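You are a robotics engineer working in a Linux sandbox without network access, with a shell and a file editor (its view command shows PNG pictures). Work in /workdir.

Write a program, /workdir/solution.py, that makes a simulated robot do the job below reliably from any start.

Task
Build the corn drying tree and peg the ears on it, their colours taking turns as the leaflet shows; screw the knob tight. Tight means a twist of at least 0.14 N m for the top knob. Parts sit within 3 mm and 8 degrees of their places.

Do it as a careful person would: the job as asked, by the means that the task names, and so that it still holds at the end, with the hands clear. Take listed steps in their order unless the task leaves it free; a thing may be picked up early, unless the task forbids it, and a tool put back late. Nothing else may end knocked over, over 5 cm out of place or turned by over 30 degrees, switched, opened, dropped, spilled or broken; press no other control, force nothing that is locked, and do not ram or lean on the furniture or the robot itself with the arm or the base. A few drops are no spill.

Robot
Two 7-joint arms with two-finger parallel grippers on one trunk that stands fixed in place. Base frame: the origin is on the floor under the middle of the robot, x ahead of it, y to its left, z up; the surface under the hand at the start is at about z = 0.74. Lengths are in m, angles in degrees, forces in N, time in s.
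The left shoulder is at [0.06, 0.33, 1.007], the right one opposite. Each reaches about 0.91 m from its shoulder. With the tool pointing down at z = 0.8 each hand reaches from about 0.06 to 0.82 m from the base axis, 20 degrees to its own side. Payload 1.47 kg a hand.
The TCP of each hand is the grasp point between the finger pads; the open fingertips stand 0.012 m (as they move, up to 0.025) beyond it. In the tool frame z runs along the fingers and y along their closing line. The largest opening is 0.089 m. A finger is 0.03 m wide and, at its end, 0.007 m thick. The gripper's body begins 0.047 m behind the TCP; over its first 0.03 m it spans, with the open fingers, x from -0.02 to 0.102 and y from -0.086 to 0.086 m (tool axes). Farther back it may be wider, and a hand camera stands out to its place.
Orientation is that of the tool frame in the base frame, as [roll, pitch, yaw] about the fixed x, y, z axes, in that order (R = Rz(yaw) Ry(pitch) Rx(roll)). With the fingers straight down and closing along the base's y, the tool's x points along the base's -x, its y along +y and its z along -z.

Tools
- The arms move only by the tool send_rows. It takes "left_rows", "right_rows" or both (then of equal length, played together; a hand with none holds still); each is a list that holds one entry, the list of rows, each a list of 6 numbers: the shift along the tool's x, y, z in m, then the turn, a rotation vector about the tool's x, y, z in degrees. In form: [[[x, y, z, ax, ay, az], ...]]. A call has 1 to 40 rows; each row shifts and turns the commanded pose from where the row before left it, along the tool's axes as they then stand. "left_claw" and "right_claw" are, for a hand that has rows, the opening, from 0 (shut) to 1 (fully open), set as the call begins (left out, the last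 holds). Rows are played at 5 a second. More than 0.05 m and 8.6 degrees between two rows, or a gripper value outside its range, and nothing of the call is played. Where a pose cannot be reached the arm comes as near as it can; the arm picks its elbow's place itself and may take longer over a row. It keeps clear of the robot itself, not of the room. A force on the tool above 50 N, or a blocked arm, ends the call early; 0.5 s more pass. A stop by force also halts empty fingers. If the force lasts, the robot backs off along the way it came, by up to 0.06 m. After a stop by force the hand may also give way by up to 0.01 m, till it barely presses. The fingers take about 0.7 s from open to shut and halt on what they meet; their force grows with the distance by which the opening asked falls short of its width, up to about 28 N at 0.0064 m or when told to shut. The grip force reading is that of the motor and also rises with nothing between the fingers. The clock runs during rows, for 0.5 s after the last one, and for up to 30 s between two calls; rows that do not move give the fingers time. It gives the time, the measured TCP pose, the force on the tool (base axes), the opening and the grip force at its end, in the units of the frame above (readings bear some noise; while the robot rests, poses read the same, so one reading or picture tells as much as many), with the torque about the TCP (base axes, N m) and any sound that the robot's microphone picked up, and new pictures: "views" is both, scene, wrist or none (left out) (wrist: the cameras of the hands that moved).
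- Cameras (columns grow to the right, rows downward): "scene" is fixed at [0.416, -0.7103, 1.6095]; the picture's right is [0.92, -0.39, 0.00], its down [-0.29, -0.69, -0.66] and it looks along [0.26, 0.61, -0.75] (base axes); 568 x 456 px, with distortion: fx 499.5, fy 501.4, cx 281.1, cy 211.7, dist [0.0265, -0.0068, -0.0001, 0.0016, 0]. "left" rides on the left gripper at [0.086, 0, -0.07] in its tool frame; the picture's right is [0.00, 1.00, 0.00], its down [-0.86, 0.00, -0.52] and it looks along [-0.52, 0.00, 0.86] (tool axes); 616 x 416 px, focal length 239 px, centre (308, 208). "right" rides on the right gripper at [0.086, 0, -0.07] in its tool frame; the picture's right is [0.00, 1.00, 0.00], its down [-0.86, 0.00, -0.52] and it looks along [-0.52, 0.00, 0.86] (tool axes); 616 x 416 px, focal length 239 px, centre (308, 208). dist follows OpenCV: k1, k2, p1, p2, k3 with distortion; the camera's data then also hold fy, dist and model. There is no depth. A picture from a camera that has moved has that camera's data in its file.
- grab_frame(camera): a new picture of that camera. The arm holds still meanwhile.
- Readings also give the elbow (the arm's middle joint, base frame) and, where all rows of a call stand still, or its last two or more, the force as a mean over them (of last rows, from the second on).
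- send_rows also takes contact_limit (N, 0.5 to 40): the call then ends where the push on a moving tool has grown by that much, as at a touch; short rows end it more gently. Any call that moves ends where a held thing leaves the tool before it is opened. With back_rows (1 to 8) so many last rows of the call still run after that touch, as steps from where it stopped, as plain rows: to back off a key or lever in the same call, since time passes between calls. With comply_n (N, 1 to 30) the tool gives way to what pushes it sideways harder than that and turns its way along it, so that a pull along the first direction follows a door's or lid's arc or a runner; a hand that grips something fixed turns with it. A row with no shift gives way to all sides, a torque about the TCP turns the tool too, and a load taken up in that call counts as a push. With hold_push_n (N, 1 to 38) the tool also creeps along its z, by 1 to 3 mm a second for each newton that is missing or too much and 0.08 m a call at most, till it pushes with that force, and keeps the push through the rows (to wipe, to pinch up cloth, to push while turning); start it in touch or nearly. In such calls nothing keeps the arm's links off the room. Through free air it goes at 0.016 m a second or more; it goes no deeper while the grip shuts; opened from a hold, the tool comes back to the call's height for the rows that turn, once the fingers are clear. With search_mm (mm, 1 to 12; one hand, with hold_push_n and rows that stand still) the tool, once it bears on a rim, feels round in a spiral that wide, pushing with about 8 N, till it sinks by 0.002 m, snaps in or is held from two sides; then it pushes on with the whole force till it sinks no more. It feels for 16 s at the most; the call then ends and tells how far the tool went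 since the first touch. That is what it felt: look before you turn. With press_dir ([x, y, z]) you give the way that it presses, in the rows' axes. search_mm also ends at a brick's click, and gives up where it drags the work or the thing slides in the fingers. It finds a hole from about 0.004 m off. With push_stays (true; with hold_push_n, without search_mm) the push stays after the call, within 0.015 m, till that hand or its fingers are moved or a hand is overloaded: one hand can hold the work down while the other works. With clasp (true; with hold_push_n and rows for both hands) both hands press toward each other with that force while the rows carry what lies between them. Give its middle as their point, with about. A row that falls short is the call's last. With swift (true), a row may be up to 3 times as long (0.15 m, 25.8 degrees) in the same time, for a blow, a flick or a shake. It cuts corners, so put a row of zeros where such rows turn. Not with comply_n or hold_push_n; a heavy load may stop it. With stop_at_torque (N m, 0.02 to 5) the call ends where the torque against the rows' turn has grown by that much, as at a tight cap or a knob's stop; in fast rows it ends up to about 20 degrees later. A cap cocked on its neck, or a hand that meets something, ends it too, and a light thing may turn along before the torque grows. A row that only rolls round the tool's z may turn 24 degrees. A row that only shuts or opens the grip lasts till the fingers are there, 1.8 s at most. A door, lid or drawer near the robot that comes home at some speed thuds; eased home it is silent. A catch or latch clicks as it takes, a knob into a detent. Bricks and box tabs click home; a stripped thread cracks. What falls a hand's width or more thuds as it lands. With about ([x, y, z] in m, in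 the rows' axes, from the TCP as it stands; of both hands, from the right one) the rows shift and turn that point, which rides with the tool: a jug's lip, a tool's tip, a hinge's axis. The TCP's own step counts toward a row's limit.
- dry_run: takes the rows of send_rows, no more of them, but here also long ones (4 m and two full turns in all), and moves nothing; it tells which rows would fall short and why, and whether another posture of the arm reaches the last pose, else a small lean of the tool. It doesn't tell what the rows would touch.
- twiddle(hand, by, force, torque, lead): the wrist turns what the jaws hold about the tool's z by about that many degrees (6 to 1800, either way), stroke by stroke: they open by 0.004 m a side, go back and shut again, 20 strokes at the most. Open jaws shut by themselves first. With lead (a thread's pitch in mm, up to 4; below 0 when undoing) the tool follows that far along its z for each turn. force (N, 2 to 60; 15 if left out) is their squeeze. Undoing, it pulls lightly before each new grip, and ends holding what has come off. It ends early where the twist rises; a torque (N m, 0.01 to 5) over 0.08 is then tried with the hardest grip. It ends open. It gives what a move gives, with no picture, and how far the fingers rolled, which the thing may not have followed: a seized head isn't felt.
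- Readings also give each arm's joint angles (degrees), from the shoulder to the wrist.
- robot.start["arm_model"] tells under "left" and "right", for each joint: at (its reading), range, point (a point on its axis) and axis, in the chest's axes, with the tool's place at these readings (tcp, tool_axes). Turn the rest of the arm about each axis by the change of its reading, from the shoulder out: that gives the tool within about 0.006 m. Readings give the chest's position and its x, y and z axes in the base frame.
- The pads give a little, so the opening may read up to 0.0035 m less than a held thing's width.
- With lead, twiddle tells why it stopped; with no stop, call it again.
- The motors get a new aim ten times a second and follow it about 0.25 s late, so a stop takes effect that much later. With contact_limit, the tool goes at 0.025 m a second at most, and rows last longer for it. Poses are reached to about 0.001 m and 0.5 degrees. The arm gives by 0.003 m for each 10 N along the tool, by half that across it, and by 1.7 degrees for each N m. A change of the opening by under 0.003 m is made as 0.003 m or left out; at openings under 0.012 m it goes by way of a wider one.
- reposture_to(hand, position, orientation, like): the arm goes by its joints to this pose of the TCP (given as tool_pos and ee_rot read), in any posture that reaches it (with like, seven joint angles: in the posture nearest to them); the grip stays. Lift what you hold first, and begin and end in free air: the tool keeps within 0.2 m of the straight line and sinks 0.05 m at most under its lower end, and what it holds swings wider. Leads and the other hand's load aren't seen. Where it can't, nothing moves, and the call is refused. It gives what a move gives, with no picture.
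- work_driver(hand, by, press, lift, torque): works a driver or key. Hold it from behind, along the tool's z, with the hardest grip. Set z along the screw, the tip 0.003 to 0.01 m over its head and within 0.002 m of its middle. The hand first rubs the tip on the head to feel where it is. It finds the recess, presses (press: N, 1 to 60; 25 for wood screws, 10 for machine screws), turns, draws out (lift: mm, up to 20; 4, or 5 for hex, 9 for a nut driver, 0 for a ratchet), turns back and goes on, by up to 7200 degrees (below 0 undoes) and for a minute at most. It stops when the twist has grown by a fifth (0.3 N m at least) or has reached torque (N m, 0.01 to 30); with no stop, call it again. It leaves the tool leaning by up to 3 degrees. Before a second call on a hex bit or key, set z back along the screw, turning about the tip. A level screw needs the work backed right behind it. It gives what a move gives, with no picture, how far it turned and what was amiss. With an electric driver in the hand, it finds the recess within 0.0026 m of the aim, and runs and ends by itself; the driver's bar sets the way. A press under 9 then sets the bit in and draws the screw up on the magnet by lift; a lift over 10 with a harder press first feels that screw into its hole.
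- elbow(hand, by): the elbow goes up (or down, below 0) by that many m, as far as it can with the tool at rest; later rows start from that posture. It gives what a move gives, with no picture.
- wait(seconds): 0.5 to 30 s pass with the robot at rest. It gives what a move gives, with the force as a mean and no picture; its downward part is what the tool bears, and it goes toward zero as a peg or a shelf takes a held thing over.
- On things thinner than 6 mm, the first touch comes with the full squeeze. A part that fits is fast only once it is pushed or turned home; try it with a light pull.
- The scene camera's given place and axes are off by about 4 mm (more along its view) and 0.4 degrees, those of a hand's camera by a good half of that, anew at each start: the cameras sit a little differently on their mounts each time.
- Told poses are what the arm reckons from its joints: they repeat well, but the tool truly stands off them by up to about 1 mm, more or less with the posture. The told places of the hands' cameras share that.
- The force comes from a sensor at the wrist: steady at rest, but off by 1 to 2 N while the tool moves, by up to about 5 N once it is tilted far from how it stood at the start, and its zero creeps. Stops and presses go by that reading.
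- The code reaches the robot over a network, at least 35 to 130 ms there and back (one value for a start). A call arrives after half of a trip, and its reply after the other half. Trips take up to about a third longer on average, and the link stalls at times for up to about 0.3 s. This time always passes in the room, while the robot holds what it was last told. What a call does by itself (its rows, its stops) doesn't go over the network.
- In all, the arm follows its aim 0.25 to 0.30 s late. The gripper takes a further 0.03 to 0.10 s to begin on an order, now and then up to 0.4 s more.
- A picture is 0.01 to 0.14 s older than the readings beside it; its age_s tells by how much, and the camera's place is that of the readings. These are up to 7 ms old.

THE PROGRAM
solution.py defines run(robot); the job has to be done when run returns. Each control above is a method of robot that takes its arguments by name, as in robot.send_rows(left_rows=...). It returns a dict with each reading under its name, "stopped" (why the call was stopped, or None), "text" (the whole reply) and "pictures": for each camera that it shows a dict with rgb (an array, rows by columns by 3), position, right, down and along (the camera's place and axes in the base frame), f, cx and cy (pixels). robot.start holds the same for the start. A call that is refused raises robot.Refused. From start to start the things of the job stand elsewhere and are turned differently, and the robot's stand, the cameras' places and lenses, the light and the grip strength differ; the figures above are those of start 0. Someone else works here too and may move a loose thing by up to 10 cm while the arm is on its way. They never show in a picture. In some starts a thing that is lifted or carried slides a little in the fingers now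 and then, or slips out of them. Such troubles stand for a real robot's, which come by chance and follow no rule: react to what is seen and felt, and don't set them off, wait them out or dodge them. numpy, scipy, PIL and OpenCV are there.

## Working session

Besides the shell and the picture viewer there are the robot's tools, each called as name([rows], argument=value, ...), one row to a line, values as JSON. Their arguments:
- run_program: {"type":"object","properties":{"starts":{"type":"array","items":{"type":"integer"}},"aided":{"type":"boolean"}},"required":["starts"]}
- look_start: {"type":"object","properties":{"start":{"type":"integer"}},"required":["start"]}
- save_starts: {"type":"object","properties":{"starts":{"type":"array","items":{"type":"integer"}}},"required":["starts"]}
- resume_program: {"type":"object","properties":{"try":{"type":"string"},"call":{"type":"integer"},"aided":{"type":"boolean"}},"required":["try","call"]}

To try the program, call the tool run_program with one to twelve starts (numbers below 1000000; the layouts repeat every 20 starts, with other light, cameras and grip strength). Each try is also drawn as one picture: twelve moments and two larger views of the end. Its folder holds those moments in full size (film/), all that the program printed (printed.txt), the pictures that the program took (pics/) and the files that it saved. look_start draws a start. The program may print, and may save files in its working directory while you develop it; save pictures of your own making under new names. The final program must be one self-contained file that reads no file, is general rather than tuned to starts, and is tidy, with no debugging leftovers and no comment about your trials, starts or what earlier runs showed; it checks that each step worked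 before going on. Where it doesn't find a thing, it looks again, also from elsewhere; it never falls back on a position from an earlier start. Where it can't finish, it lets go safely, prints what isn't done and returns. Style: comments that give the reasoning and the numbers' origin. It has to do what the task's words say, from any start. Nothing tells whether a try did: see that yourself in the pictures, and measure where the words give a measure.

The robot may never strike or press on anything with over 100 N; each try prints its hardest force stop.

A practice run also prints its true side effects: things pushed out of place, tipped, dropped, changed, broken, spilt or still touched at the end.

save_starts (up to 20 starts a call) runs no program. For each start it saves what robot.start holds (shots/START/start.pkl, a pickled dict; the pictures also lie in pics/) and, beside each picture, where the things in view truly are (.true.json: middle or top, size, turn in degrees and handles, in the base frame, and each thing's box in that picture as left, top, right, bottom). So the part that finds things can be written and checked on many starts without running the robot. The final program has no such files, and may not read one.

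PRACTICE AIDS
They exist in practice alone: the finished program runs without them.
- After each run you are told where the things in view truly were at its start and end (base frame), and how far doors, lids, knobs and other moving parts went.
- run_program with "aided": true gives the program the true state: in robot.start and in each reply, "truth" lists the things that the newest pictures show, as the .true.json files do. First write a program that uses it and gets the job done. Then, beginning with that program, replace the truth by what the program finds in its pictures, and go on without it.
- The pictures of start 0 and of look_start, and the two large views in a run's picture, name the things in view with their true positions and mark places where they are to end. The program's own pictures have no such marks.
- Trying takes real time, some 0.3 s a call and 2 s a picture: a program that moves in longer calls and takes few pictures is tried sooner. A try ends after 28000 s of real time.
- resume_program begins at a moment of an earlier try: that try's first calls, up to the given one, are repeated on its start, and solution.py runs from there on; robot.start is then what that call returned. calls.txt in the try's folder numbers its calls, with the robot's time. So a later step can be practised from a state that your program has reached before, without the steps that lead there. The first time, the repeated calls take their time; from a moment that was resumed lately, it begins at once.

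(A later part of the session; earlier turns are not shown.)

```bash
cd /workdir && ls && wc -l src/*.py && cat src/10_head.py src/20_view.py
```

```text
__pycache__
build.sh
dev
lib_dev.py
pics
runs
shots
solution.py
src
start0
summ.py
v
  223 src/10_head.py
  233 src/20_view.py
  186 src/30_find.py
  135 src/40_arm.py
  147 src/50_plan.py
  461 src/60_job.py
 1385 total
"""Builds the corn drying tree and pegs the ears on it, in the leaflet's order.

Leaflet: foot, short spacer, large wheel, 4 yellow and 4 red ears in turn, long
spacer, small wheel, washer, knob, 3 purple and 3 cream ears in turn.

The right hand stacks the parts on the rod, the left hand pegs the ears. Things
are found by laying their known outlines over the hand cameras' pictures. Each is
looked at again just before it is taken, in the fingers, and after it is let go.
Lengths are in m and angles in degrees, in the base frame unless said otherwise.
"""
import itertools
from collections import Counter
from dataclasses import dataclass, field, replace

import cv2
import numpy as np
from scipy.spatial import KDTree
from scipy.spatial.transform import Rotation

MM = 0.001
UP = np.array([0.0, 0.0, 1.0])

# ---------------------------------------------------------------------------
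# The kit. Sizes are measured from calibrated hand camera pictures.
# ---------------------------------------------------------------------------
TABLE = 0.74                    # from the robot's description
TRAY = 4 * MM                   # a tray's floor over the table
# Turned shapes as (height, radius) in mm. A wheel's entry is its hub.
PROFILES = {kind: np.array(points) * MM for kind, points in {
    "ear": [(0, 11.8), (3, 13.3), (8, 14.6), (14, 15.1), (22, 15.25), (32, 14.9),
            (42, 13.8), (50, 12.2), (57, 9.8), (63.5, 6.2)],
    "short spacer": [(0, 12.8), (20, 12.8)],
    "long spacer": [(0, 12.75), (60, 12.75)],
    "washer": [(0, 11.5), (10, 11.5)],
    "knob": [(0, 8.2), (8.5, 14.6), (19.5, 14.6), (24.2, 10)],
    "large wheel": [(0, 16), (26, 16)],
    "small wheel": [(0, 16), (26, 16)],
    "foot": [(0, 85), (8, 85)],
    "rod": [(17, 3.9), (171, 3.9), (174, 2.6)],
    "peg": [(0, 3), (16, 3), (20, 1.2)],
}.items()}
WHEELS = {"large wheel": (8, 98 * MM), "small wheel": (6, 58 * MM)}  # pegs, their circle
BORE_RADIUS = 4.5 * MM         # under a chamfer 1 mm deep
PAD_HEIGHT, PAD_RADIUS, PEG_LENGTH, SPOKE_HALF_WIDTH = 8 * MM, 11 * MM, 20 * MM, 3.6 * MM
# Each part's underside over the table once stacked: the foot rises to 17 mm at
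# the rod, and the parts' heights add up from there.
SEATS = {"short spacer": 17 * MM, "large wheel": 37 * MM, "long spacer": 63 * MM,
         "small wheel": 123 * MM, "washer": 149 * MM, "knob": 159 * MM}
ROD_TOP = TABLE + 174 * MM
UPRIGHT = 12.0                  # a thing that leans more than this has fallen over
EAR_COLOURS = {"large wheel": ("yellow", "red"), "small wheel": ("purple", "cream")}
# Tones as (lightness, redness, yellowness), see View: that of the table's wood, and
# each thing's difference from it with the spread that light and shade give it.
WOOD_TONE = np.array([4.96, 0.64, 0.64], np.float32)
TONES = {"red ear": ((-0.7, 0.9, -0.28), (0.5, 0.35, 0.2)),
         "yellow ear": ((-0.1, 0.06, 0.88), (0.5, 0.18, 0.3)),
         "purple ear": ((-0.87, -0.16, -1.0), (0.5, 0.2, 0.22)),
         "cream ear": ((0.05, -0.35, -0.15), (0.5, 0.12, 0.12)),
         "short spacer": ((-0.6, -0.1, -0.24), (0.5, 0.15, 0.14)),
         "long spacer": ((-0.7, -0.08, -0.2), (0.5, 0.15, 0.14)),
         "washer": ((0.0, -0.18, 0.5), (0.6, 0.25, 0.35)),
         "knob": ((-0.7, -0.48, -0.51), (0.5, 0.12, 0.12)),
         "foot": ((-0.55, -0.46, -0.52), (0.5, 0.12, 0.12)),
         "large wheel": ((0.1, -0.12, -0.05), (0.6, 0.15, 0.15)),
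         "small wheel": ((0.1, -0.12, -0.05), (0.6, 0.15, 0.15))}
SEEN = 0.33                     # support from which a match counts; chance gives about 0.2

# ---------------------------------------------------------------------------
# The hand, in the tool frame (from the robot's description and its pictures).
# ---------------------------------------------------------------------------
FULL_OPENING = 0.0888
CAMERA_PLACE = np.array([0.0858, 0.0, -0.0707])
CAMERA_AXES = np.array([[0, 1, 0], [-0.856, 0, -0.517], [-0.517, 0, 0.856]]).T


class Trouble(Exception):
    """A step did not work out; it may be tried again after a fresh look."""


def unit(vector):
    return vector / np.maximum(np.linalg.norm(vector, axis=-1, keepdims=True), 1e-12)


def level(angle):
    """Level unit vector(s) at the given angle(s) from the base's x."""
    angle = np.radians(angle)
    return np.stack([np.cos(angle), np.sin(angle), np.zeros_like(angle)], axis=-1)


def bearing(vector):
    return float(np.degrees(np.arctan2(vector[1], vector[0])))


def wrap(angle, period=360.0):
    return (angle + period / 2) % period - period / 2


def turn(rotation_vector):
    return Rotation.from_rotvec(rotation_vector, degrees=True).as_matrix()


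def at_height(point, z):
    return np.array([point[0], point[1], z])


def apart(a, b):
    """Distance seen from above."""
    return float(np.hypot(a[0] - b[0], a[1] - b[1]))


def grid(centre, radius, step):
    """Points that cover a level disc."""
    steps = np.arange(-(radius // step), radius // step + 1) * step
    offsets = np.stack(np.meshgrid(steps, steps, [0.0]), axis=-1).reshape(-1, 3)
    return centre + offsets[np.linalg.norm(offsets, axis=1) <= radius]


def ring(centre, axis, radius, count):
    first = unit(np.cross(axis, [0.3, 0.9, 0.1]))
    angles = np.arange(count) * 2 * np.pi / count
    return centre + radius * (np.outer(np.cos(angles), first)
                              + np.outer(np.sin(angles), np.cross(axis, first)))


def tool_axes(heading, tilt):
    """Tool frame with a level closing line. The camera stands out toward `heading`;
    a positive `tilt` points the fingers that way and brings the camera over them."""
    ahead, (cosine, sine, _) = level(heading), level(tilt)
    return np.array([cosine * ahead + sine * UP, level(heading - 90), sine * ahead - cosine * UP]).T


def finger_advance(opening):
    """The fingers swing on 55 mm links, so they stand farther out as they close."""
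    sideways = 35.5 * MM - (FULL_OPENING - opening) / 2
    return np.sqrt((55 * MM) ** 2 - sideways ** 2) - 42 * MM


def finger_drop(tilt):
    """Lowest finger corner under the TCP: tips 25 mm beyond it, 30 mm wide."""
    tilt = np.radians(tilt)
    return 25 * MM * np.cos(tilt) + 15 * MM * abs(np.sin(tilt))


def hand_boxes(opening):
    """The hand as boxes [box, low or high, xyz]; the first two are the fingers."""
    y, z = opening / 2 / MM, finger_advance(opening) / MM
    paired = [((-15.5, y, z - 30), (15.5, y + 9, z + 12)),      # finger
              ((-19, y - 1, -55), (19, y + 14, z - 29)),        # its pivot
              ((-8, y + 14, -55), (8, y + 24, z - 33)),         # outer link, as steps
              ((-8, y + 24, -60), (8, y + 35, z - 40)),
              ((-8, y + 35, -80), (8, y + 50, z - 47))]
    boxes = []
    for low, high in paired:
        boxes += [(low, high), ((low[0], -high[1], low[2]), (high[0], -low[1], high[2]))]
    boxes += [((-28, -54, -150), (28, 54, -46)),                # housing
              ((-62, -20, -135), (-28, 20, -72)),               # box on its back
              ((70, -18, -102), (113, 18, -56)),                # camera
              ((28, -8, -150), (80, 8, -88)),                   # camera strut
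              ((-50, -50, -260), (50, 50, -150))]               # wrist
    return np.array(boxes) * MM


@dataclass(eq=False)
class Thing:
    """A part and its pose: `base` is the middle of its underside, `axis` its own up."""
    kind: str
    base: np.ndarray
    axis: np.ndarray = field(default_factory=UP.copy)
    yaw: float = 0.0            # bearing of a wheel's first spoke
    colour: str = ""            # of an ear
    score: float = 0.0          # how well the pictures bear it out, 0 to 1

    @property
    def name(self):
        return f"{self.colour} {self.kind}".strip()

    @property
    def height(self):
        return PROFILES[self.kind][-1, 0]

    @property
    def radius(self):
        return PROFILES[self.kind][:, 1].max()

    @property
    def middle(self):
        return self.base + self.axis * self.height / 2

    @property
    def lean(self):
        return float(np.degrees(np.arccos(np.clip(self.axis[2], -1, 1))))

    def spokes(self):
        """A wheel's spoke directions."""
        count = WHEELS[self.kind][0]
        flat = level(self.yaw + np.arange(count) * 360 / count)
        return unit(flat - np.outer(flat @ self.axis, self.axis))

    def pads(self):
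        """Where ears stand on a wheel."""
        return self.base + PAD_HEIGHT * self.axis + WHEELS[self.kind][1] * self.spokes()

    def moved(self, shift, rotation=np.eye(3), about=None):
        about = self.base if about is None else about
        return replace(self, base=about + shift + rotation @ (self.base - about),
                       axis=rotation @ self.axis, yaw=bearing(rotation @ level(self.yaw)))

    def surface(self):
        """Points on the thing, for keeping the hand clear of it."""
        heights, radii = PROFILES[self.kind].T
        if self.lean > UPRIGHT:
            along = np.linspace(heights[0], heights[-1], 2 + int(self.height / (9 * MM)))
        else:       # what lies under the widest ring is out of harm's way
            along = heights[np.flatnonzero(radii == radii.max())[-1]:]
        rings = [(self.base + height * self.axis, np.interp(height, heights, radii))
                 for height in along]
        if self.kind in WHEELS:
            for pad in self.pads():
                rings += [(pad, PAD_RADIUS), (pad + PEG_LENGTH * self.axis, 3 * MM)]
        return np.vstack([ring(centre, self.axis, radius, 4 + int(radius / (1.8 * MM)))
                          for centre, radius in rings])


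# ---------------------------------------------------------------------------
# Pictures and outlines
# ---------------------------------------------------------------------------
# From red, green and blue. Hue is stressed: it parts things better than light does.
TO_TONES = np.array([[0.5, 2, 0], [0.5, -2, 1.5], [0, 0, -1.5]], np.float32)


class View:
    """One hand camera picture. `mount` is the camera's offset from its given place
    (shift and rotation vector in the tool frame), shared by all its pictures."""

    def __init__(self, picture, opening, mount):
        axes = np.array([picture["right"], picture["down"], picture["along"]]).T
        self.tool_axes = Rotation.from_matrix(axes @ CAMERA_AXES.T).as_matrix()
        self.tool_place = np.array(picture["position"]) - self.tool_axes @ CAMERA_PLACE
        self.opening, self.mount, self.focal = opening, mount, picture["f"]
        self.centre = np.array([picture["cx"], picture["cy"]]) - 0.5  # to pixel middles
        # Logarithms make tones alike in light and shade; the 16 keeps grain in the
        # dark from counting.
        self.light = cv2.GaussianBlur(np.asarray(picture["rgb"], np.float32), (0, 0), 0.7) + 16
        self.tones = np.log(self.light) @ TO_TONES
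        self.clear = self._beside_hand()
        self.tones -= self._table_tone()
        self.grain = self._edge_directions()

    def pose(self):
        return (self.tool_place + self.tool_axes @ (CAMERA_PLACE + self.mount[:3]),
                self.tool_axes @ turn(self.mount[3:]) @ CAMERA_AXES)

    @property
    def eye(self):
        return self.pose()[0]

    def project(self, points):
        eye, axes = self.pose()
        local = (points - eye) @ axes
        return self.centre + self.focal * local[..., :2] / np.maximum(local[..., 2:], 5 * MM)

    def overlooks(self, points):
        """Flatter than 40 degrees, things hide each other too much."""
        return unit(self.eye - points)[..., 2] > 0.64

    def from_tool(self, points):
        return self.tool_place + points @ self.tool_axes.T

    def _blank(self, mask, points, margin):
        hull = cv2.convexHull(self.project(points).round().astype(np.int32))
        cv2.fillConvexPoly(mask, hull, 0)
        cv2.polylines(mask, [hull], True, 0, 2 * margin)

    def _beside_hand(self):
        mask = np.zeros(self.tones.shape[:2], np.float32)
        mask[3:-3, 3:-3] = 1
        for low, high in hand_boxes(self.opening)[:11]:     # fingers, links, housing
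            corners = np.array(list(itertools.product(*zip(low, high))))
            corners[:, 2] = np.maximum(corners[:, 2], -70 * MM)  # the rest is out of sight
            self._blank(mask, self.from_tool(corners), 2)
        return mask

    def _table_tone(self):
        """The wood serves as the reference for exposure and colour cast."""
        pixels = self.project(grid(np.array([0.6, 0, TABLE]), 0.6, 10 * MM))
        tones = sample(self.tones, pixels)[sample(self.clear, pixels) > 0.99]
        wood = tones[(np.abs(tones - WOOD_TONE)[:, 1:] < 0.25).all(axis=1)]
        return np.median(wood, axis=0) if len(wood) > 30 else WOOD_TONE

    def _edge_directions(self):
        """Cosine and sine of twice each pixel's edge normal, fading out on faint edges."""
        across, down = (cv2.Sobel(self.tones, -1, dx, 1 - dx, scale=1 / 8) for dx in (1, 0))
        xx, yy, xy = (cv2.GaussianBlur((a * b).sum(axis=2), (0, 0), 0.8)
                      for a, b in ((across, across), (down, down), (across, down)))
        return np.dstack([xx - yy, 2 * xy]) / (xx + yy + 0.03 ** 2)[..., None]

    def clear_of(self, things):
        """1 where neither the hand nor one of the things is in the picture."""
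        mask = self.clear.copy()
        for thing in things:
            self._blank(mask, contour(thing, self.eye, 32), 2)
        return mask


def sample(image, pixels):
    """Image values at pixel places of any shape; 0 outside the image."""
    flat = np.clip(pixels, -1e4, 1e4).astype(np.float32).reshape(-1, 2)
    padded = np.zeros((len(flat) // 256 + 1, 256, 2), np.float32)   # remap wants a 2-D map
    padded.reshape(-1, 2)[:len(flat)] = flat
    values = cv2.remap(image, padded, None, cv2.INTER_LINEAR)
    channels = image.shape[2:]
    return values.reshape(-1, *channels)[:len(flat)].reshape(*pixels.shape[:-1], *channels)


def contour(thing, eye, count):
    """Evenly spread points on a turned shape that form its outline from `eye`."""
    heights, radii = PROFILES[thing.kind].T
    sight = eye - thing.base
    eye_height = sight @ thing.axis
    toward = sight - eye_height * thing.axis + [1e-7, 0, 0]
    eye_radius = np.linalg.norm(toward)
    toward /= eye_radius
    # On each cone of the profile the line of sight grazes at one angle round the
    # axis; between two cones the outline runs along their common rim.
    slopes = np.diff(radii) / np.diff(heights)
    grazing = (radii[:-1] + slopes * (eye_height - heights[:-1])) / eye_radius
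    angles = np.r_[0.0 if eye_height > heights[0] else np.pi,
                   np.arccos(np.clip(grazing, -1, 1)),
                   np.pi if eye_height > heights[-1] else 0.0]
    arcs = np.linspace(angles[:-1], angles[1:], 17, axis=1).ravel()
    rims = np.repeat(np.arange(len(heights)), 17)
    on_outline = np.flatnonzero((arcs > 1e-6) & (arcs < np.pi - 1e-6))
    keep = slice(on_outline[0] - 1, on_outline[-1] + 2)
    arcs, rims = np.r_[arcs[keep], -arcs[keep][::-1]], np.r_[rims[keep], rims[keep][::-1]]
    points = (thing.base + np.outer(heights[rims], thing.axis)
              + np.outer(radii[rims] * np.cos(arcs), toward)
              + np.outer(radii[rims] * np.sin(arcs), np.cross(thing.axis, toward)))
    run = np.r_[0, np.cumsum(np.linalg.norm(np.diff(unit(points - eye), axis=0), axis=1))]
    wanted = (np.arange(count) + 0.5) / count * run[-1]
    return np.column_stack([np.interp(wanted, run, column) for column in points.T])


def closed(points):
    """A closed line as rows of (point, direction)."""
    return np.stack([points, unit(np.roll(points, -1, 0) - np.roll(points, 1, 0))], axis=1)


def straight(start, end, count):
    points = np.linspace(start, end, count)
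    return np.stack([points, np.broadcast_to(unit(points[-1] - points[0]), points.shape)], axis=1)


def wheel_edges(wheel):
    """Edges of the upper faces of a wheel's spokes and pads."""
    reach = WHEELS[wheel.kind][1]
    pad = closed(ring(np.array([reach, 0, PAD_HEIGHT]), UP, PAD_RADIUS, 20))
    pieces = [pad[pad[:, 0, 0] > reach - 0.85 * PAD_RADIUS]]
    for y in (-SPOKE_HALF_WIDTH, SPOKE_HALF_WIDTH):
        pieces.append(straight([20 * MM, y, PAD_HEIGHT], [reach - 13 * MM, y, PAD_HEIGHT],
                               round((reach - 33 * MM) / (4 * MM))))
    arm = np.vstack(pieces)
    spokes = wheel.spokes()
    frames = np.stack([spokes, np.cross(wheel.axis, spokes),
                       np.broadcast_to(wheel.axis, spokes.shape)], axis=1)
    edges = (arm[None] @ frames[:, None]).reshape(-1, 2, 3)
    edges[:, 0] += wheel.base
    return edges


def finger_edges(view):
    """The fingers' straight outline edges (measured in mm with the jaws open)."""
    pieces = []
    for side in (1, -1):
        for start, end, count in (((11, 0, 10.4), (-11, 0, 10.4), 14),       # pad's end
                                  ((-14.3, 0, 6), (-14.3, 0, -22), 20),      # pad's far side
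                                  ((15, 2.5, 10.5), (15, 6, 10.5), 8),       # tip
                                  ((15, 7.75, 7), (15, 7.75, -4), 12),       # back, thin part
                                  ((15, 8.7, -10), (15, 8.7, -26), 16)):     # back, thick part
            ends = np.array([start, end]) * MM + [0, view.opening / 2, finger_advance(view.opening)]
            pieces.append(straight(*view.from_tool(ends * [1, side, 1]), count))
    return np.vstack(pieces)


def edges_of(thing, view):
    """The edges by which a thing is placed exactly."""
    if thing.kind in WHEELS:
        return wheel_edges(thing)
    if thing.kind == "foot":
        return np.vstack([closed(contour(thing, view.eye, 120)),
                          closed(contour(replace(thing, kind="rod"), view.eye, 60))])
    if thing.kind == "peg":
        return closed(contour(thing, view.eye, 20))
    top = thing.base + thing.height * thing.axis
    lines = [contour(thing, view.eye, 72)]
    if (view.eye - top) @ thing.axis > 0:
        lines.append(ring(top, thing.axis, PROFILES[thing.kind][-1, 1], 20))
        if thing.kind not in ("ear", "knob"):
            lines.append(ring(top - MM * thing.axis, thing.axis, BORE_RADIUS, 16))
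    return np.vstack([closed(line) for line in lines])


def to_pixels(view, edges):
    """Pixel places and unit normals of edge points."""
    pixels = view.project(edges[..., 0, :])
    along = unit(view.project(edges[..., 0, :] + 0.1 * MM * edges[..., 1, :]) - pixels)
    return pixels, along[..., ::-1] * [1, -1]


def nearest_steps(view, pixels, normals, reach):
    """Offset (pixels) and height of the clearest tone step along each normal."""
    offsets = np.arange(-reach - 1.5, reach + 1.51, 0.5)
    light = sample(view.light, pixels[:, None] + normals[:, None] * offsets[:, None]) + 1
    # Ratios to the mean stand in for the logarithm, which draws a step to its dark side.
    tones = light / light.mean(axis=1, keepdims=True) @ TO_TONES
    steps, offsets = np.linalg.norm(tones[:, 4:] - tones[:, :-4], axis=2), offsets[3:-3]
    before, here, after = steps[:, :-2], steps[:, 1:-1], steps[:, 2:]
    peaks = here * (here >= before) * (here > after)
    best = np.argmax(peaks * np.exp(-0.5 * (offsets / reach) ** 2), axis=1)
    before, here, after, peak = (values[np.arange(len(best)), best]
                                 for values in (before, here, after, peaks))
    between = 0.25 * (before - after) / np.minimum(before - 2 * here + after, -1e-6)
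    return offsets[best] + np.clip(between, -0.25, 0.25), peak


def refine(sightings, spread, reaches):
    """Finds the small changes that lay model edges on the pictures' tone steps.

    `sightings(change)` lists (view, edges, mask); `spread` is each change's likely
    size; `reaches` are the search ranges in pixels, coarse to fine. Returns the
    change and the share of the visible edge points that then lie on a step."""
    spread = np.asarray(spread, float)
    scaled = np.zeros(len(spread))

    def places(values):
        return np.vstack([view.project(edges[:, 0]) for view, edges, _ in sightings(values * spread)])

    for reach in reaches:
        found = []
        for view, edges, mask in sightings(scaled * spread):
            pixels, normals = to_pixels(view, edges)
            found.append((pixels, normals, *nearest_steps(view, pixels, normals, reach),
                          sample(mask, pixels) > 0.99))
        pixels, normals, offsets, steps, visible = (np.concatenate(part) for part in zip(*found))
        slopes = np.column_stack([((places(scaled + nudge) - pixels) * normals).sum(1) / 0.01
                                  for nudge in np.eye(len(spread)) * 0.01])
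        trust = visible * np.clip(steps / 0.12 - 0.25, 0, 1)    # grain makes steps of 0.03
        update = np.zeros(len(spread))
        for _ in range(5):      # reweighted least squares, so that stray steps lose their say
            weights = trust / (1 + ((offsets - slopes @ update) / (0.3 * reach)) ** 2)
            update = np.linalg.solve(slopes.T * weights @ slopes + np.eye(len(spread)),
                                     slopes.T * weights @ offsets - scaled)
        scaled = scaled + update
    on_step = (trust > 0.25) & (np.abs(offsets - slopes @ update) < 1.0)
    return scaled * spread, on_step.sum() / max(visible.sum(), 30)
```

```bash
cd /workdir && cat src/30_find.py
```

```text
# ---------------------------------------------------------------------------
# Finding things
# ---------------------------------------------------------------------------
def calibrate(view):
    """Finds how the camera sits on its mount, from the fingers' outlines."""
    everywhere = np.ones_like(view.clear)
    shifts = np.array(list(itertools.product(np.arange(-7, 8) * MM, repeat=3)))
    matches, _ = edge_match(view, finger_edges(view), -shifts @ view.tool_axes.T, everywhere)
    rough = shifts[np.argmax(matches)]

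    def sightings(change):
        view.mount[:3] = rough + change
        return [(view, finger_edges(view), everywhere)]

    view.mount[:3] = rough + refine(sightings, [3 * MM] * 3, (4, 3, 2, 2))[0]


def hides(other, thing, eye):
    if other.kind in ("foot", "peg"):
        return False
    if thing.kind in WHEELS or thing.kind == "foot":    # flat and wide: all above hides it
        return other.middle[2] > thing.middle[2]
    return np.linalg.norm(other.middle - eye) < np.linalg.norm(thing.middle - eye) - 5 * MM


def sight_of(thing, view, others):
    """The part of the picture in which neither the hand nor others hide the thing."""
    return view.clear_of(other for other in others if hides(other, thing, view.eye))


def settle(thing, views, others=(), riders=(), shift=(3, 3, 2), lean=0.0, reaches=(5, 3, 2, 2)):
    """The thing's exact pose from a rough one, scored by the share of its edges that
    are found. `shift` (mm) and `lean` say how far off it may be. `others` may hide
    it; `riders` move with it and lend it their edges."""
    parts = [(part, view, sight_of(part, view, others))
             for view in views for part in (thing, *riders)]

    def sightings(change):
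        motion = change[:3], turn(change[3:]), thing.middle
        return [(view, edges_of(part.moved(*motion), view), mask) for part, view, mask in parts]

    spin = 4.0 if thing.kind in WHEELS or thing.lean > UPRIGHT else 0.0
    change, share = refine(sightings, [*np.multiply(shift, MM), lean, lean, spin], reaches)
    return replace(thing.moved(change[:3], turn(change[3:]), thing.middle), score=share)


def edge_match(view, edges, shifts, mask):
    """For each shift of the edges: how well the picture's edges run along them (1 at
    best, 0 by chance) times the share of them in sight, and that share."""
    x, y = to_pixels(view, edges)[1].T
    pixels = view.project(edges[:, 0] + shifts[:, None])
    visible = sample(mask, pixels)
    match = (sample(view.grain, pixels) * np.c_[x * x - y * y, 2 * x * y]).sum(axis=2)
    return (match * visible).mean(axis=1), visible.mean(axis=1)


def likeness(tones, name):
    usual, spread = TONES[name]
    return np.exp(-0.5 * (((tones - np.float32(usual)) / np.float32(spread)) ** 2).sum(axis=-1))


def support(thing, views, masks, shifts=np.zeros((1, 3))):
    """How well outline and colour bear out the thing at each shift, 0 to 1."""
    sums = np.zeros((4, len(shifts)))
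    for view, mask in zip(views, masks):
        if len(views) == 1 or view.overlooks(thing.middle):
            sums[:2] += edge_match(view, edges_of(thing, view), shifts, mask)
            inside = thing.middle + 0.6 * (contour(thing, view.eye, 12) - thing.middle)
            pixels = view.project(inside + shifts[:, None])
            alike, visible = likeness(sample(view.tones, pixels), thing.name), sample(mask, pixels)
            sums[2:] += (alike * visible).mean(axis=1), visible.mean(axis=1)
    outline, colour = sums[::2] / np.maximum(sums[1::2], 0.7)   # a glimpse is no proof
    return outline * np.minimum(colour / 0.45, 1)


def follow(thing, view):
    """Where a thing has got to between the pads, along which it may slide and swivel."""
    def exactly(rough):
        return settle(rough, [view], shift=(1.5, 1.5, 1.5), lean=2, reaches=(4, 3, 2, 2))

    stayed = exactly(thing)
    if stayed.score > 0.8:
        return stayed
    steps = np.arange(-14, 25) * MM
    shifts = np.array([(x, 0, z) for x in steps[:29] for z in steps]) @ view.tool_axes.T
    turns = [angle * view.tool_axes[:, 1] for angle in np.arange(-30, 31, 2.5)]
    if thing.kind in WHEELS:    # the hub has twelve flats and may roll onto one
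        turns = turns[9:-9] + [angle * thing.axis for angle in np.arange(-16, 17, 2)]
    poses = []
    for rotation in turns:
        turned = thing.moved(np.zeros(3), turn(rotation), thing.middle)
        match, seen = edge_match(view, edges_of(turned, view), shifts, view.clear)
        # Of equal matches, the one nearest to the last known pose is taken.
        scores = (match / np.maximum(seen, 0.6) - 5 * np.linalg.norm(shifts, axis=1)
                  - np.linalg.norm(rotation) / 400)
        poses.append(replace(turned.moved(shifts[np.argmax(scores)]), score=scores.max()))
    slid = exactly(best(poses))
    return slid if slid.score > stayed.score + 0.05 else stayed


def resting(name, lying=False):
    """The ways a thing may rest, halfway between table and tray, its middle at x = y = 0."""
    colour, kind = name.split() if name.endswith(" ear") else ("", name)
    thing = Thing(kind, UP * (TABLE + (0 if kind == "foot" else TRAY / 2)), colour=colour)
    if kind in WHEELS:          # in turns that move the pads by 5 mm
        count, reach = WHEELS[kind]
        return [replace(thing, yaw=yaw) for yaw in np.arange(0, 360 / count, 0.3 / reach)]
    axes = level(np.arange(0, 360, 15)) if lying else []
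    return [thing] + [replace(thing, axis=axis,
                              base=thing.base + thing.radius * UP - axis * thing.height / 2)
                      for axis in axes]


def find(models, views, centre, radius, others=()):
    """Sweeps the models over a disc of the table; returns the matches, best first."""
    model = models[-1]
    masks = [sight_of(model.moved(at_height(centre, 0)), view, others) for view in views]
    spots = grid(at_height(centre, 0), radius, 2.5 * MM)
    # Only spots that show the thing's colour in most pictures are worth a closer look.
    votes, voters = np.zeros((2, len(spots)))
    window = np.ones([1 + 2 * round(300 * model.radius)] * 2)
    for view, mask in zip(views, masks):
        alike = cv2.dilate(cv2.blur(likeness(view.tones, model.name), (5, 5)), window)
        pixels = view.project(spots + model.middle)
        voting = sample(cv2.dilate(mask, window), pixels) * view.overlooks(spots + model.middle)
        votes += voting * sample(alike, pixels)
        voters += voting
    rating = votes / (voters + 0.1)
    spots = spots[np.argsort(-rating)[:np.count_nonzero(rating > 0.35)]]
    if model.kind not in WHEELS:
        spots = spots[:round(14 * (model.radius / MM) ** 2)]
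    else:    # coloured like the table, so the hub's top narrows it down
        top = closed(ring(at_height(centre, model.base[2] + model.height), UP, model.radius, 16))
        match, seen = sum(np.array(edge_match(view, top, spots - at_height(centre, 0), mask))
                          * view.overlooks(spots + model.middle)
                          for view, mask in zip(views, masks))
        spots = spots[np.argsort(-match / (seen + 0.5))[:200]]
    matches = []
    tiles = np.round(spots / (40 * MM))     # the outline hardly changes within a tile
    for tile in np.unique(tiles, axis=0):
        within = spots[(tiles == tile).all(axis=1)]
        for model in models:
            placed, shifts = model.moved(within.mean(axis=0)), within - within.mean(axis=0)
            scores = support(placed, views, masks, shifts)
            matches += [replace(placed.moved(shifts[index]), score=scores[index])
                        for index in np.argsort(-scores)[:8] if scores[index] > SEEN]
    return distinct(matches)


def best(things):
    return max(things, key=lambda thing: thing.score)


def distinct(things):
    """Of things that would take up the same room, keeps the best supported."""
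    kept = []
    for thing in sorted(things, key=lambda thing: -thing.score):
        if all(apart(thing.middle, other.middle) > 0.85 * (thing.radius + other.radius)
               for other in kept):
            kept.append(thing)
    return kept


def wood_votes(views, masks, spots):
    """For each spot of the table: in how many pictures it shows wood, and shows at all."""
    votes = np.zeros((2, len(spots)))
    for view, mask in zip(views, masks):
        pixels = view.project(spots)
        voting = sample(mask, pixels) * (len(views) == 1 or view.overlooks(spots))
        votes += voting * (np.abs(sample(view.tones, pixels)[:, 1:]) < 0.2).all(axis=1), voting
    return votes


def place_exactly(thing, views, others):
    """Settles a loose thing. What shows around it tells whether it stands in a tray."""
    views = [view for view in views if view.overlooks(thing.middle)] or views
    if thing.lean > UPRIGHT:
        return settle(thing, views, others, shift=(3, 3, 3 if len(views) > 1 else 0.5), lean=6)
    radius = WHEELS[thing.kind][1] + PAD_RADIUS if thing.kind in WHEELS else thing.radius
    around = ring(at_height(thing.base, TABLE + TRAY / 2), UP, radius + 3 * MM, 40)
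    masks = [view.clear_of([thing]) * sight_of(thing, view, others) for view in views]
    wood, seen = wood_votes(views, masks, around).sum(axis=1)
    floor = TABLE if wood > 0.45 * seen else TABLE + TRAY
    return settle(replace(thing, base=at_height(thing.base, floor)), views, others, shift=(3, 3, 0))
```

```bash
cd /workdir && cat src/40_arm.py src/50_plan.py
```

```text
# ---------------------------------------------------------------------------
# Arms
# ---------------------------------------------------------------------------
# Link lengths from robot.start["arm_model"]: shoulder to elbow, elbow to wrist,
# and the wrist's distance from the tool's axis and behind the TCP.
UPPER_ARM, FOREARM, WRIST_ASIDE, WRIST_BEHIND = 0.2977, 0.3512, 0.076, 0.247
STILL = [0.0] * 6


class Arm:
    """One arm with its hand and camera. Poses are (place, heading, tilt)."""

    def __init__(self, robot, side):
        self.robot, self.side = robot, side
        self.sign = 1 if side == "left" else -1
        self.shoulder = (np.array(robot.start["chest position"])
                         + robot.start["arm_model"][side]["point"][0])
        self.mount = np.zeros(6)
        self.bias = np.zeros(3)     # from the told TCP to the one that the pictures go by
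        self.view = self.load = None
        self._read(robot.start)
        calibrate(self.view)
        self.aim, self.aim_axes = self.place, self.axes

    def _read(self, reply):
        told = np.array(reply[f"{self.side}_tool_pos"])
        self.reply = reply
        self.axes = Rotation.from_euler("xyz", reply[f"{self.side}_ee_rot"], degrees=True).as_matrix()
        self.force = np.array(reply[f"{self.side}_force"])
        self.torque = np.array(reply[f"{self.side}_torque"])
        self.opening = reply[f"{self.side}_gripper_width"]
        self.joints = np.array(reply[f"{self.side}_joint angles"])
        if self.side in reply["pictures"]:
            self.view = View(reply["pictures"][self.side], self.opening, self.mount)
            self.bias = self.view.tool_place - told
        self.place = told + self.bias
        self.tilt = float(np.degrees(np.arctan2(self.axes[2, 0], -self.axes[2, 2])))
        # The last joint tells which full turn the heading is in, so that later
        # turns go the way round on which that joint has room.
        rough = self.outward(self.place) + self.sign * self.joints[6]
        self.heading = rough + wrap(bearing(self.axes[:, 1]) + 90 - rough)

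    def outward(self, place):
        return bearing(place - self.shoulder)

    def posture(self, place, heading, tilt):
        """With the elbow up: the wrist's distance from the shoulder, its bend, and
        the last joint's turn from its middle."""
        axes = tool_axes(heading, tilt)
        fingers = axes[:, 2]
        forearm = level(self.outward(place))
        for _ in range(4):
            aside = unit(forearm - (forearm @ fingers) * fingers)
            wrist = place - WRIST_BEHIND * fingers - WRIST_ASIDE * aside - self.shoulder
            span = np.linalg.norm(wrist)
            cosine = (span ** 2 + FOREARM ** 2 - UPPER_ARM ** 2) / (2 * span * FOREARM)
            # The forearm's roll axis lies 0.222 rad under the line from elbow to wrist.
            pitch = np.arcsin(wrist[2] / span) - np.arccos(min(cosine, 1.0)) - 0.222
            forearm = np.cos(pitch) * level(bearing(wrist)) + np.sin(pitch) * UP
        return (span, np.degrees(np.arccos(np.clip(forearm @ fingers, -1, 1))),
                bearing(aside @ axes))

    def reaches(self, place, heading, tilt):
        """The arm stretches to 0.649 m, the last joint turns 175 degrees either way,
        and a wrist that passes through straight may come out flipped."""
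        span, bend, roll = self.posture(place, heading, tilt)
        return 0.17 < span < 0.636 and bend > 20 and abs(roll) < 150

    def play(self, rows, opening=None, look=False, **options):
        """Plays rows; returns whether they ran to their end."""
        stopped = None
        for first in range(0, len(rows), 40):
            batch = [[float(value) for value in row] for row in rows[first:first + 40]]
            call = {f"{self.side}_rows": [batch], **options}
            if opening is not None:
                call[f"{self.side}_claw"] = float(np.clip(opening / FULL_OPENING, 0, 1))
            if look and first + 40 >= len(rows):
                call["views"] = "wrist"
            self._read(self.robot.send_rows(**call))
            for row in batch:
                self.aim = self.aim + self.aim_axes @ row[:3]
                self.aim_axes = self.aim_axes @ turn(row[3:])
            stopped = self.reply["stopped"]
            if stopped:
                break
        # Rows count from the commanded pose, which the tool misses by some 0.4 mm
        # at random. So the reckoned aim is only eased toward the reading, unless
        # the robot has set it anew at a stop.
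        miss = Rotation.from_matrix(self.axes @ self.aim_axes.T).as_rotvec(degrees=True)
        short = np.linalg.norm(self.place - self.aim) > 4 * MM or np.linalg.norm(miss) > 2.5
        share = 1.0 if stopped or short else 0.3
        self.aim = self.aim + share * (self.place - self.aim)
        self.aim_axes = turn(share * miss) @ self.aim_axes
        return not (stopped or short)

    def rows_through(self, poses, step):
        """Straight legs through the poses, with a pause at each corner so that the
        lagging arm doesn't cut it."""
        rows, place, axes = [], self.aim, self.aim_axes
        start = np.r_[place, self.heading, self.tilt]
        for pose in poses:
            end = np.r_[pose]
            count = 1 + int(max(np.linalg.norm((end - start)[:3]) / step,
                                np.linalg.norm((end - start)[3:]) / 7.8))
            if rows and count > 1:
                rows.append(STILL)
            for values in np.linspace(start, end, count + 1)[1:]:
                next_axes = tool_axes(*values[3:])
                rows.append([*(values[:3] - place) @ axes,
                             *Rotation.from_matrix(axes.T @ next_axes).as_rotvec(degrees=True)])
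                place, axes = values[:3], next_axes
            start = end
        return rows

    def move(self, *poses, step=0.04, **options):
        if not self.play(self.rows_through(poses, step) + [STILL], **options):
            raise Trouble(f"the {self.side} hand did not get there: "
                          f"{self.reply['stopped'] or 'it fell short'}")

    def feel(self, *poses, limit):
        """Goes slowly and stops at a push of `limit` N; returns whether it got there."""
        return self.play(self.rows_through(poses, 5 * MM), contact_limit=limit)

    def shifted(self, shift):
        return self.aim + shift, self.heading, self.tilt

    def set_opening(self, opening, look=False):
        self.play([STILL], opening, look)

    def command(self, control, **arguments):
        """One of the robot's own routines, after which rows count from where it ended."""
        self._read(getattr(self.robot, control)(hand=self.side, **arguments))
        self.aim, self.aim_axes = self.place, self.axes


# ---------------------------------------------------------------------------
# Choosing grips and ways
# ---------------------------------------------------------------------------
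OVER_ALL = TABLE + 80 * MM      # clears whatever stands loose on the table or a tray
# Fingertips over an upright thing's underside: over the ear tray's 10 mm pegs, a
# wheel's spokes, and the tray's rim where the thing is tall enough.
TIP_HEIGHTS = {"ear": 13 * MM, "short spacer": 5 * MM, "long spacer": 22 * MM, "washer": 1.5 * MM,
               "knob": 6.5 * MM, "large wheel": 10 * MM, "small wheel": 10 * MM}
# What goes far down the rod is held aslant, so that the rod passes in front of the
# palm. The knob is turned about the tool's axis. Else a tilt only adds reach.
TILTS = {"short spacer": (40,), "large wheel": (40,), "long spacer": (40,), "knob": (0,),
         "washer": (0, 12, 24), "small wheel": (0, 12, 24, 36), "ear": (0, 12, 24, 34)}
LOWEST_ON_ROD = ROD_TOP - 0.1   # for the TCP; lower down the rod meets the camera


@dataclass
class Load:
    """A thing in the fingers, as it stood with the tool at `place` and `axes`."""
    thing: Thing
    place: np.ndarray
    axes: np.ndarray

    def at(self, place, axes):
        return self.thing.moved(place - self.place, axes @ self.axes.T, self.place)

    def pose_for(self, seat, heading):
        """The tool pose that brings the thing into the seat."""
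        x, _, z = self.thing.axis @ self.axes
        tilt = bearing([-z, x]) - bearing([seat.axis[2], seat.axis @ level(heading)])
        offset = (self.thing.base - self.place) @ self.axes
        return seat.base - tool_axes(heading, tilt) @ offset, heading, tilt


@dataclass
class Target:
    """Where a thing is to go: its `seat`, and the length of rod or peg above that."""
    seat: Thing
    pin: float = 0.0

    @property
    def on_rod(self):
        return self.pin > 0 and self.seat.kind != "ear"

    def poses(self, load, heading):
        """The pose from which the camera sees the pin's tip, and the pose to let go in."""
        place, heading, tilt = load.pose_for(self.seat, heading)
        if not self.on_rod:
            return (place + 75 * MM * UP, heading, tilt), (place, heading, tilt)
        return ((place + (self.pin + 28 * MM) * UP, heading, tilt),
                (at_height(place, max(place[2], LOWEST_ON_ROD)), heading, tilt))


def opening_for(thing):
    return 2 * thing.radius + 13 * MM


def lift_needed(pose, opening, points, margin, load=None):
    """How far the hand and its load would have to rise to be over all the points
    that lie under them, or within `margin` of that. 0 if they are clear."""
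    place, axes = pose[0], tool_axes(*pose[1:])
    lift = 0.0
    if load:
        held = load.at(place, axes)
        own = held.surface()
        under = (np.hypot(*(points - held.middle).T[:2])
                 < np.hypot(*(own - held.middle).T[:2]).max() + margin)
        lift = (np.max(points[under, 2] + margin, initial=OVER_ALL)
                - min(held.base[2], own[:, 2].min()))
    points = (points - place) @ axes
    points = points[(np.abs(points[:, 1]) < 0.11) & (np.abs(points[:, 0]) < 0.25)]
    # Where the plumb line through each point enters and leaves each box of the hand.
    faces = ((hand_boxes(opening) + [[-margin], [margin]])[:, :, :, None] - points.T)
    faces /= axes[2][:, None] + 1e-9
    enters, leaves = faces.min(axis=1).max(axis=1), faces.max(axis=1).min(axis=1)
    return max(lift, np.max(-enters[enters < leaves], initial=0.0))


def easiest(arm, choices, opening, points):
    """Of (extra cost, high pose, low pose), the choice with the most room for the hand
    and the easiest posture, as (cost, high pose, low pose); None if there is none."""
    possible = []
    for extra, high, low in choices:
        if arm.reaches(*low) and arm.reaches(*high):
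            span, bend, roll = arm.posture(*high)
            strain = (roll / 110) ** 2 + max(span - 0.6, 0) / 0.04 + max(35 - bend, 0) / 20
            possible.append((extra + strain + abs(low[2]) / 100, high, low))
    chosen = None
    for cost, high, low in sorted(possible, key=lambda choice: choice[0]):
        for margin in (12 * MM, 8 * MM, 5 * MM, 3 * MM, 1.5 * MM):
            total = cost + 6 * MM / margin
            if chosen and total >= chosen[0]:
                break
            if lift_needed(low, opening, points, margin) <= 0:
                chosen = total, high, low
    return chosen


def headings_at(arm, place, step, first=0.0):
    """Headings `first` + n * `step`, within the full turn that the wrist has there."""
    outward = arm.outward(place)
    return outward + wrap(first + np.arange(0, 360, step) - outward)


def grasps(arm, thing, tilt):
    """Ways to take the thing with that tilt, for `easiest`."""
    if thing.lean > UPRIGHT:    # across its middle, the camera toward its underside
        tips = thing.middle[2] - thing.radius + 4 * MM
        headings = headings_at(arm, thing.middle, 180, bearing(thing.axis))
    else:                       # a hub has twelve flats, the first 15 degrees off a spoke
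        tips = thing.base[2] + TIP_HEIGHTS[thing.kind]
        step = {"small wheel": 30, "large wheel": 15}.get(thing.kind, 10)
        headings = headings_at(arm, thing.middle, step, thing.yaw + 15)
    return [(0.0, *((at_height(thing.middle, z + finger_drop(tilt)), heading, tilt)
                    for z in (max(OVER_ALL, tips + 63 * MM), tips))) for heading in headings]


def placing(arm, load, target, points):
    """The easiest way to bring the load to the target."""
    seat, step, first = target.seat, 10, 0.0
    if seat.kind == "small wheel" and target.on_rod:
        # The leaflet lines a spoke up with a yellow ear's; that recurs every 30 degrees.
        step, first = 30, bearing(load.axes[:, 1]) + 90 + seat.yaw - load.thing.yaw
    if target.pin:      # the fingers are meant to come close to what is right under the seat
        points = points[(points[:, 2] > seat.base[2] + MM)
                        | (np.hypot(*(points - seat.base).T[:2]) > 20 * MM)]
    choices = [(0.0, *target.poses(load, heading))
               for heading in headings_at(arm, seat.base, step, first)]
    return easiest(arm, choices, opening_for(seat), points)


def way_over(start, end, opening, points, load):
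    """The lowest way between two poses that keeps 12 mm from all the points."""
    start, end = np.r_[start], np.r_[end]
    count = 2 + int(max(apart(start, end) / (10 * MM), np.linalg.norm((end - start)[3:]) / 5))
    way = np.linspace(start, end, count)
    corners = []
    for index, values in enumerate(way):
        values[2] = max(values[2], OVER_ALL + finger_drop(values[4]))
        values[2] += lift_needed((values[:3], *values[3:]), opening, points, 12 * MM, load)
        # Like a string drawn over the heights: corners that lie under it drop out.
        while len(corners) > 1 and way[corners[-1], 2] < 0.5 * MM + np.interp(
                corners[-1], [corners[-2], index], way[[corners[-2], index], 2]):
            corners.pop()
        corners.append(index)
    return [(values[:3], *values[3:]) for values in (*way[corners], end)]
```

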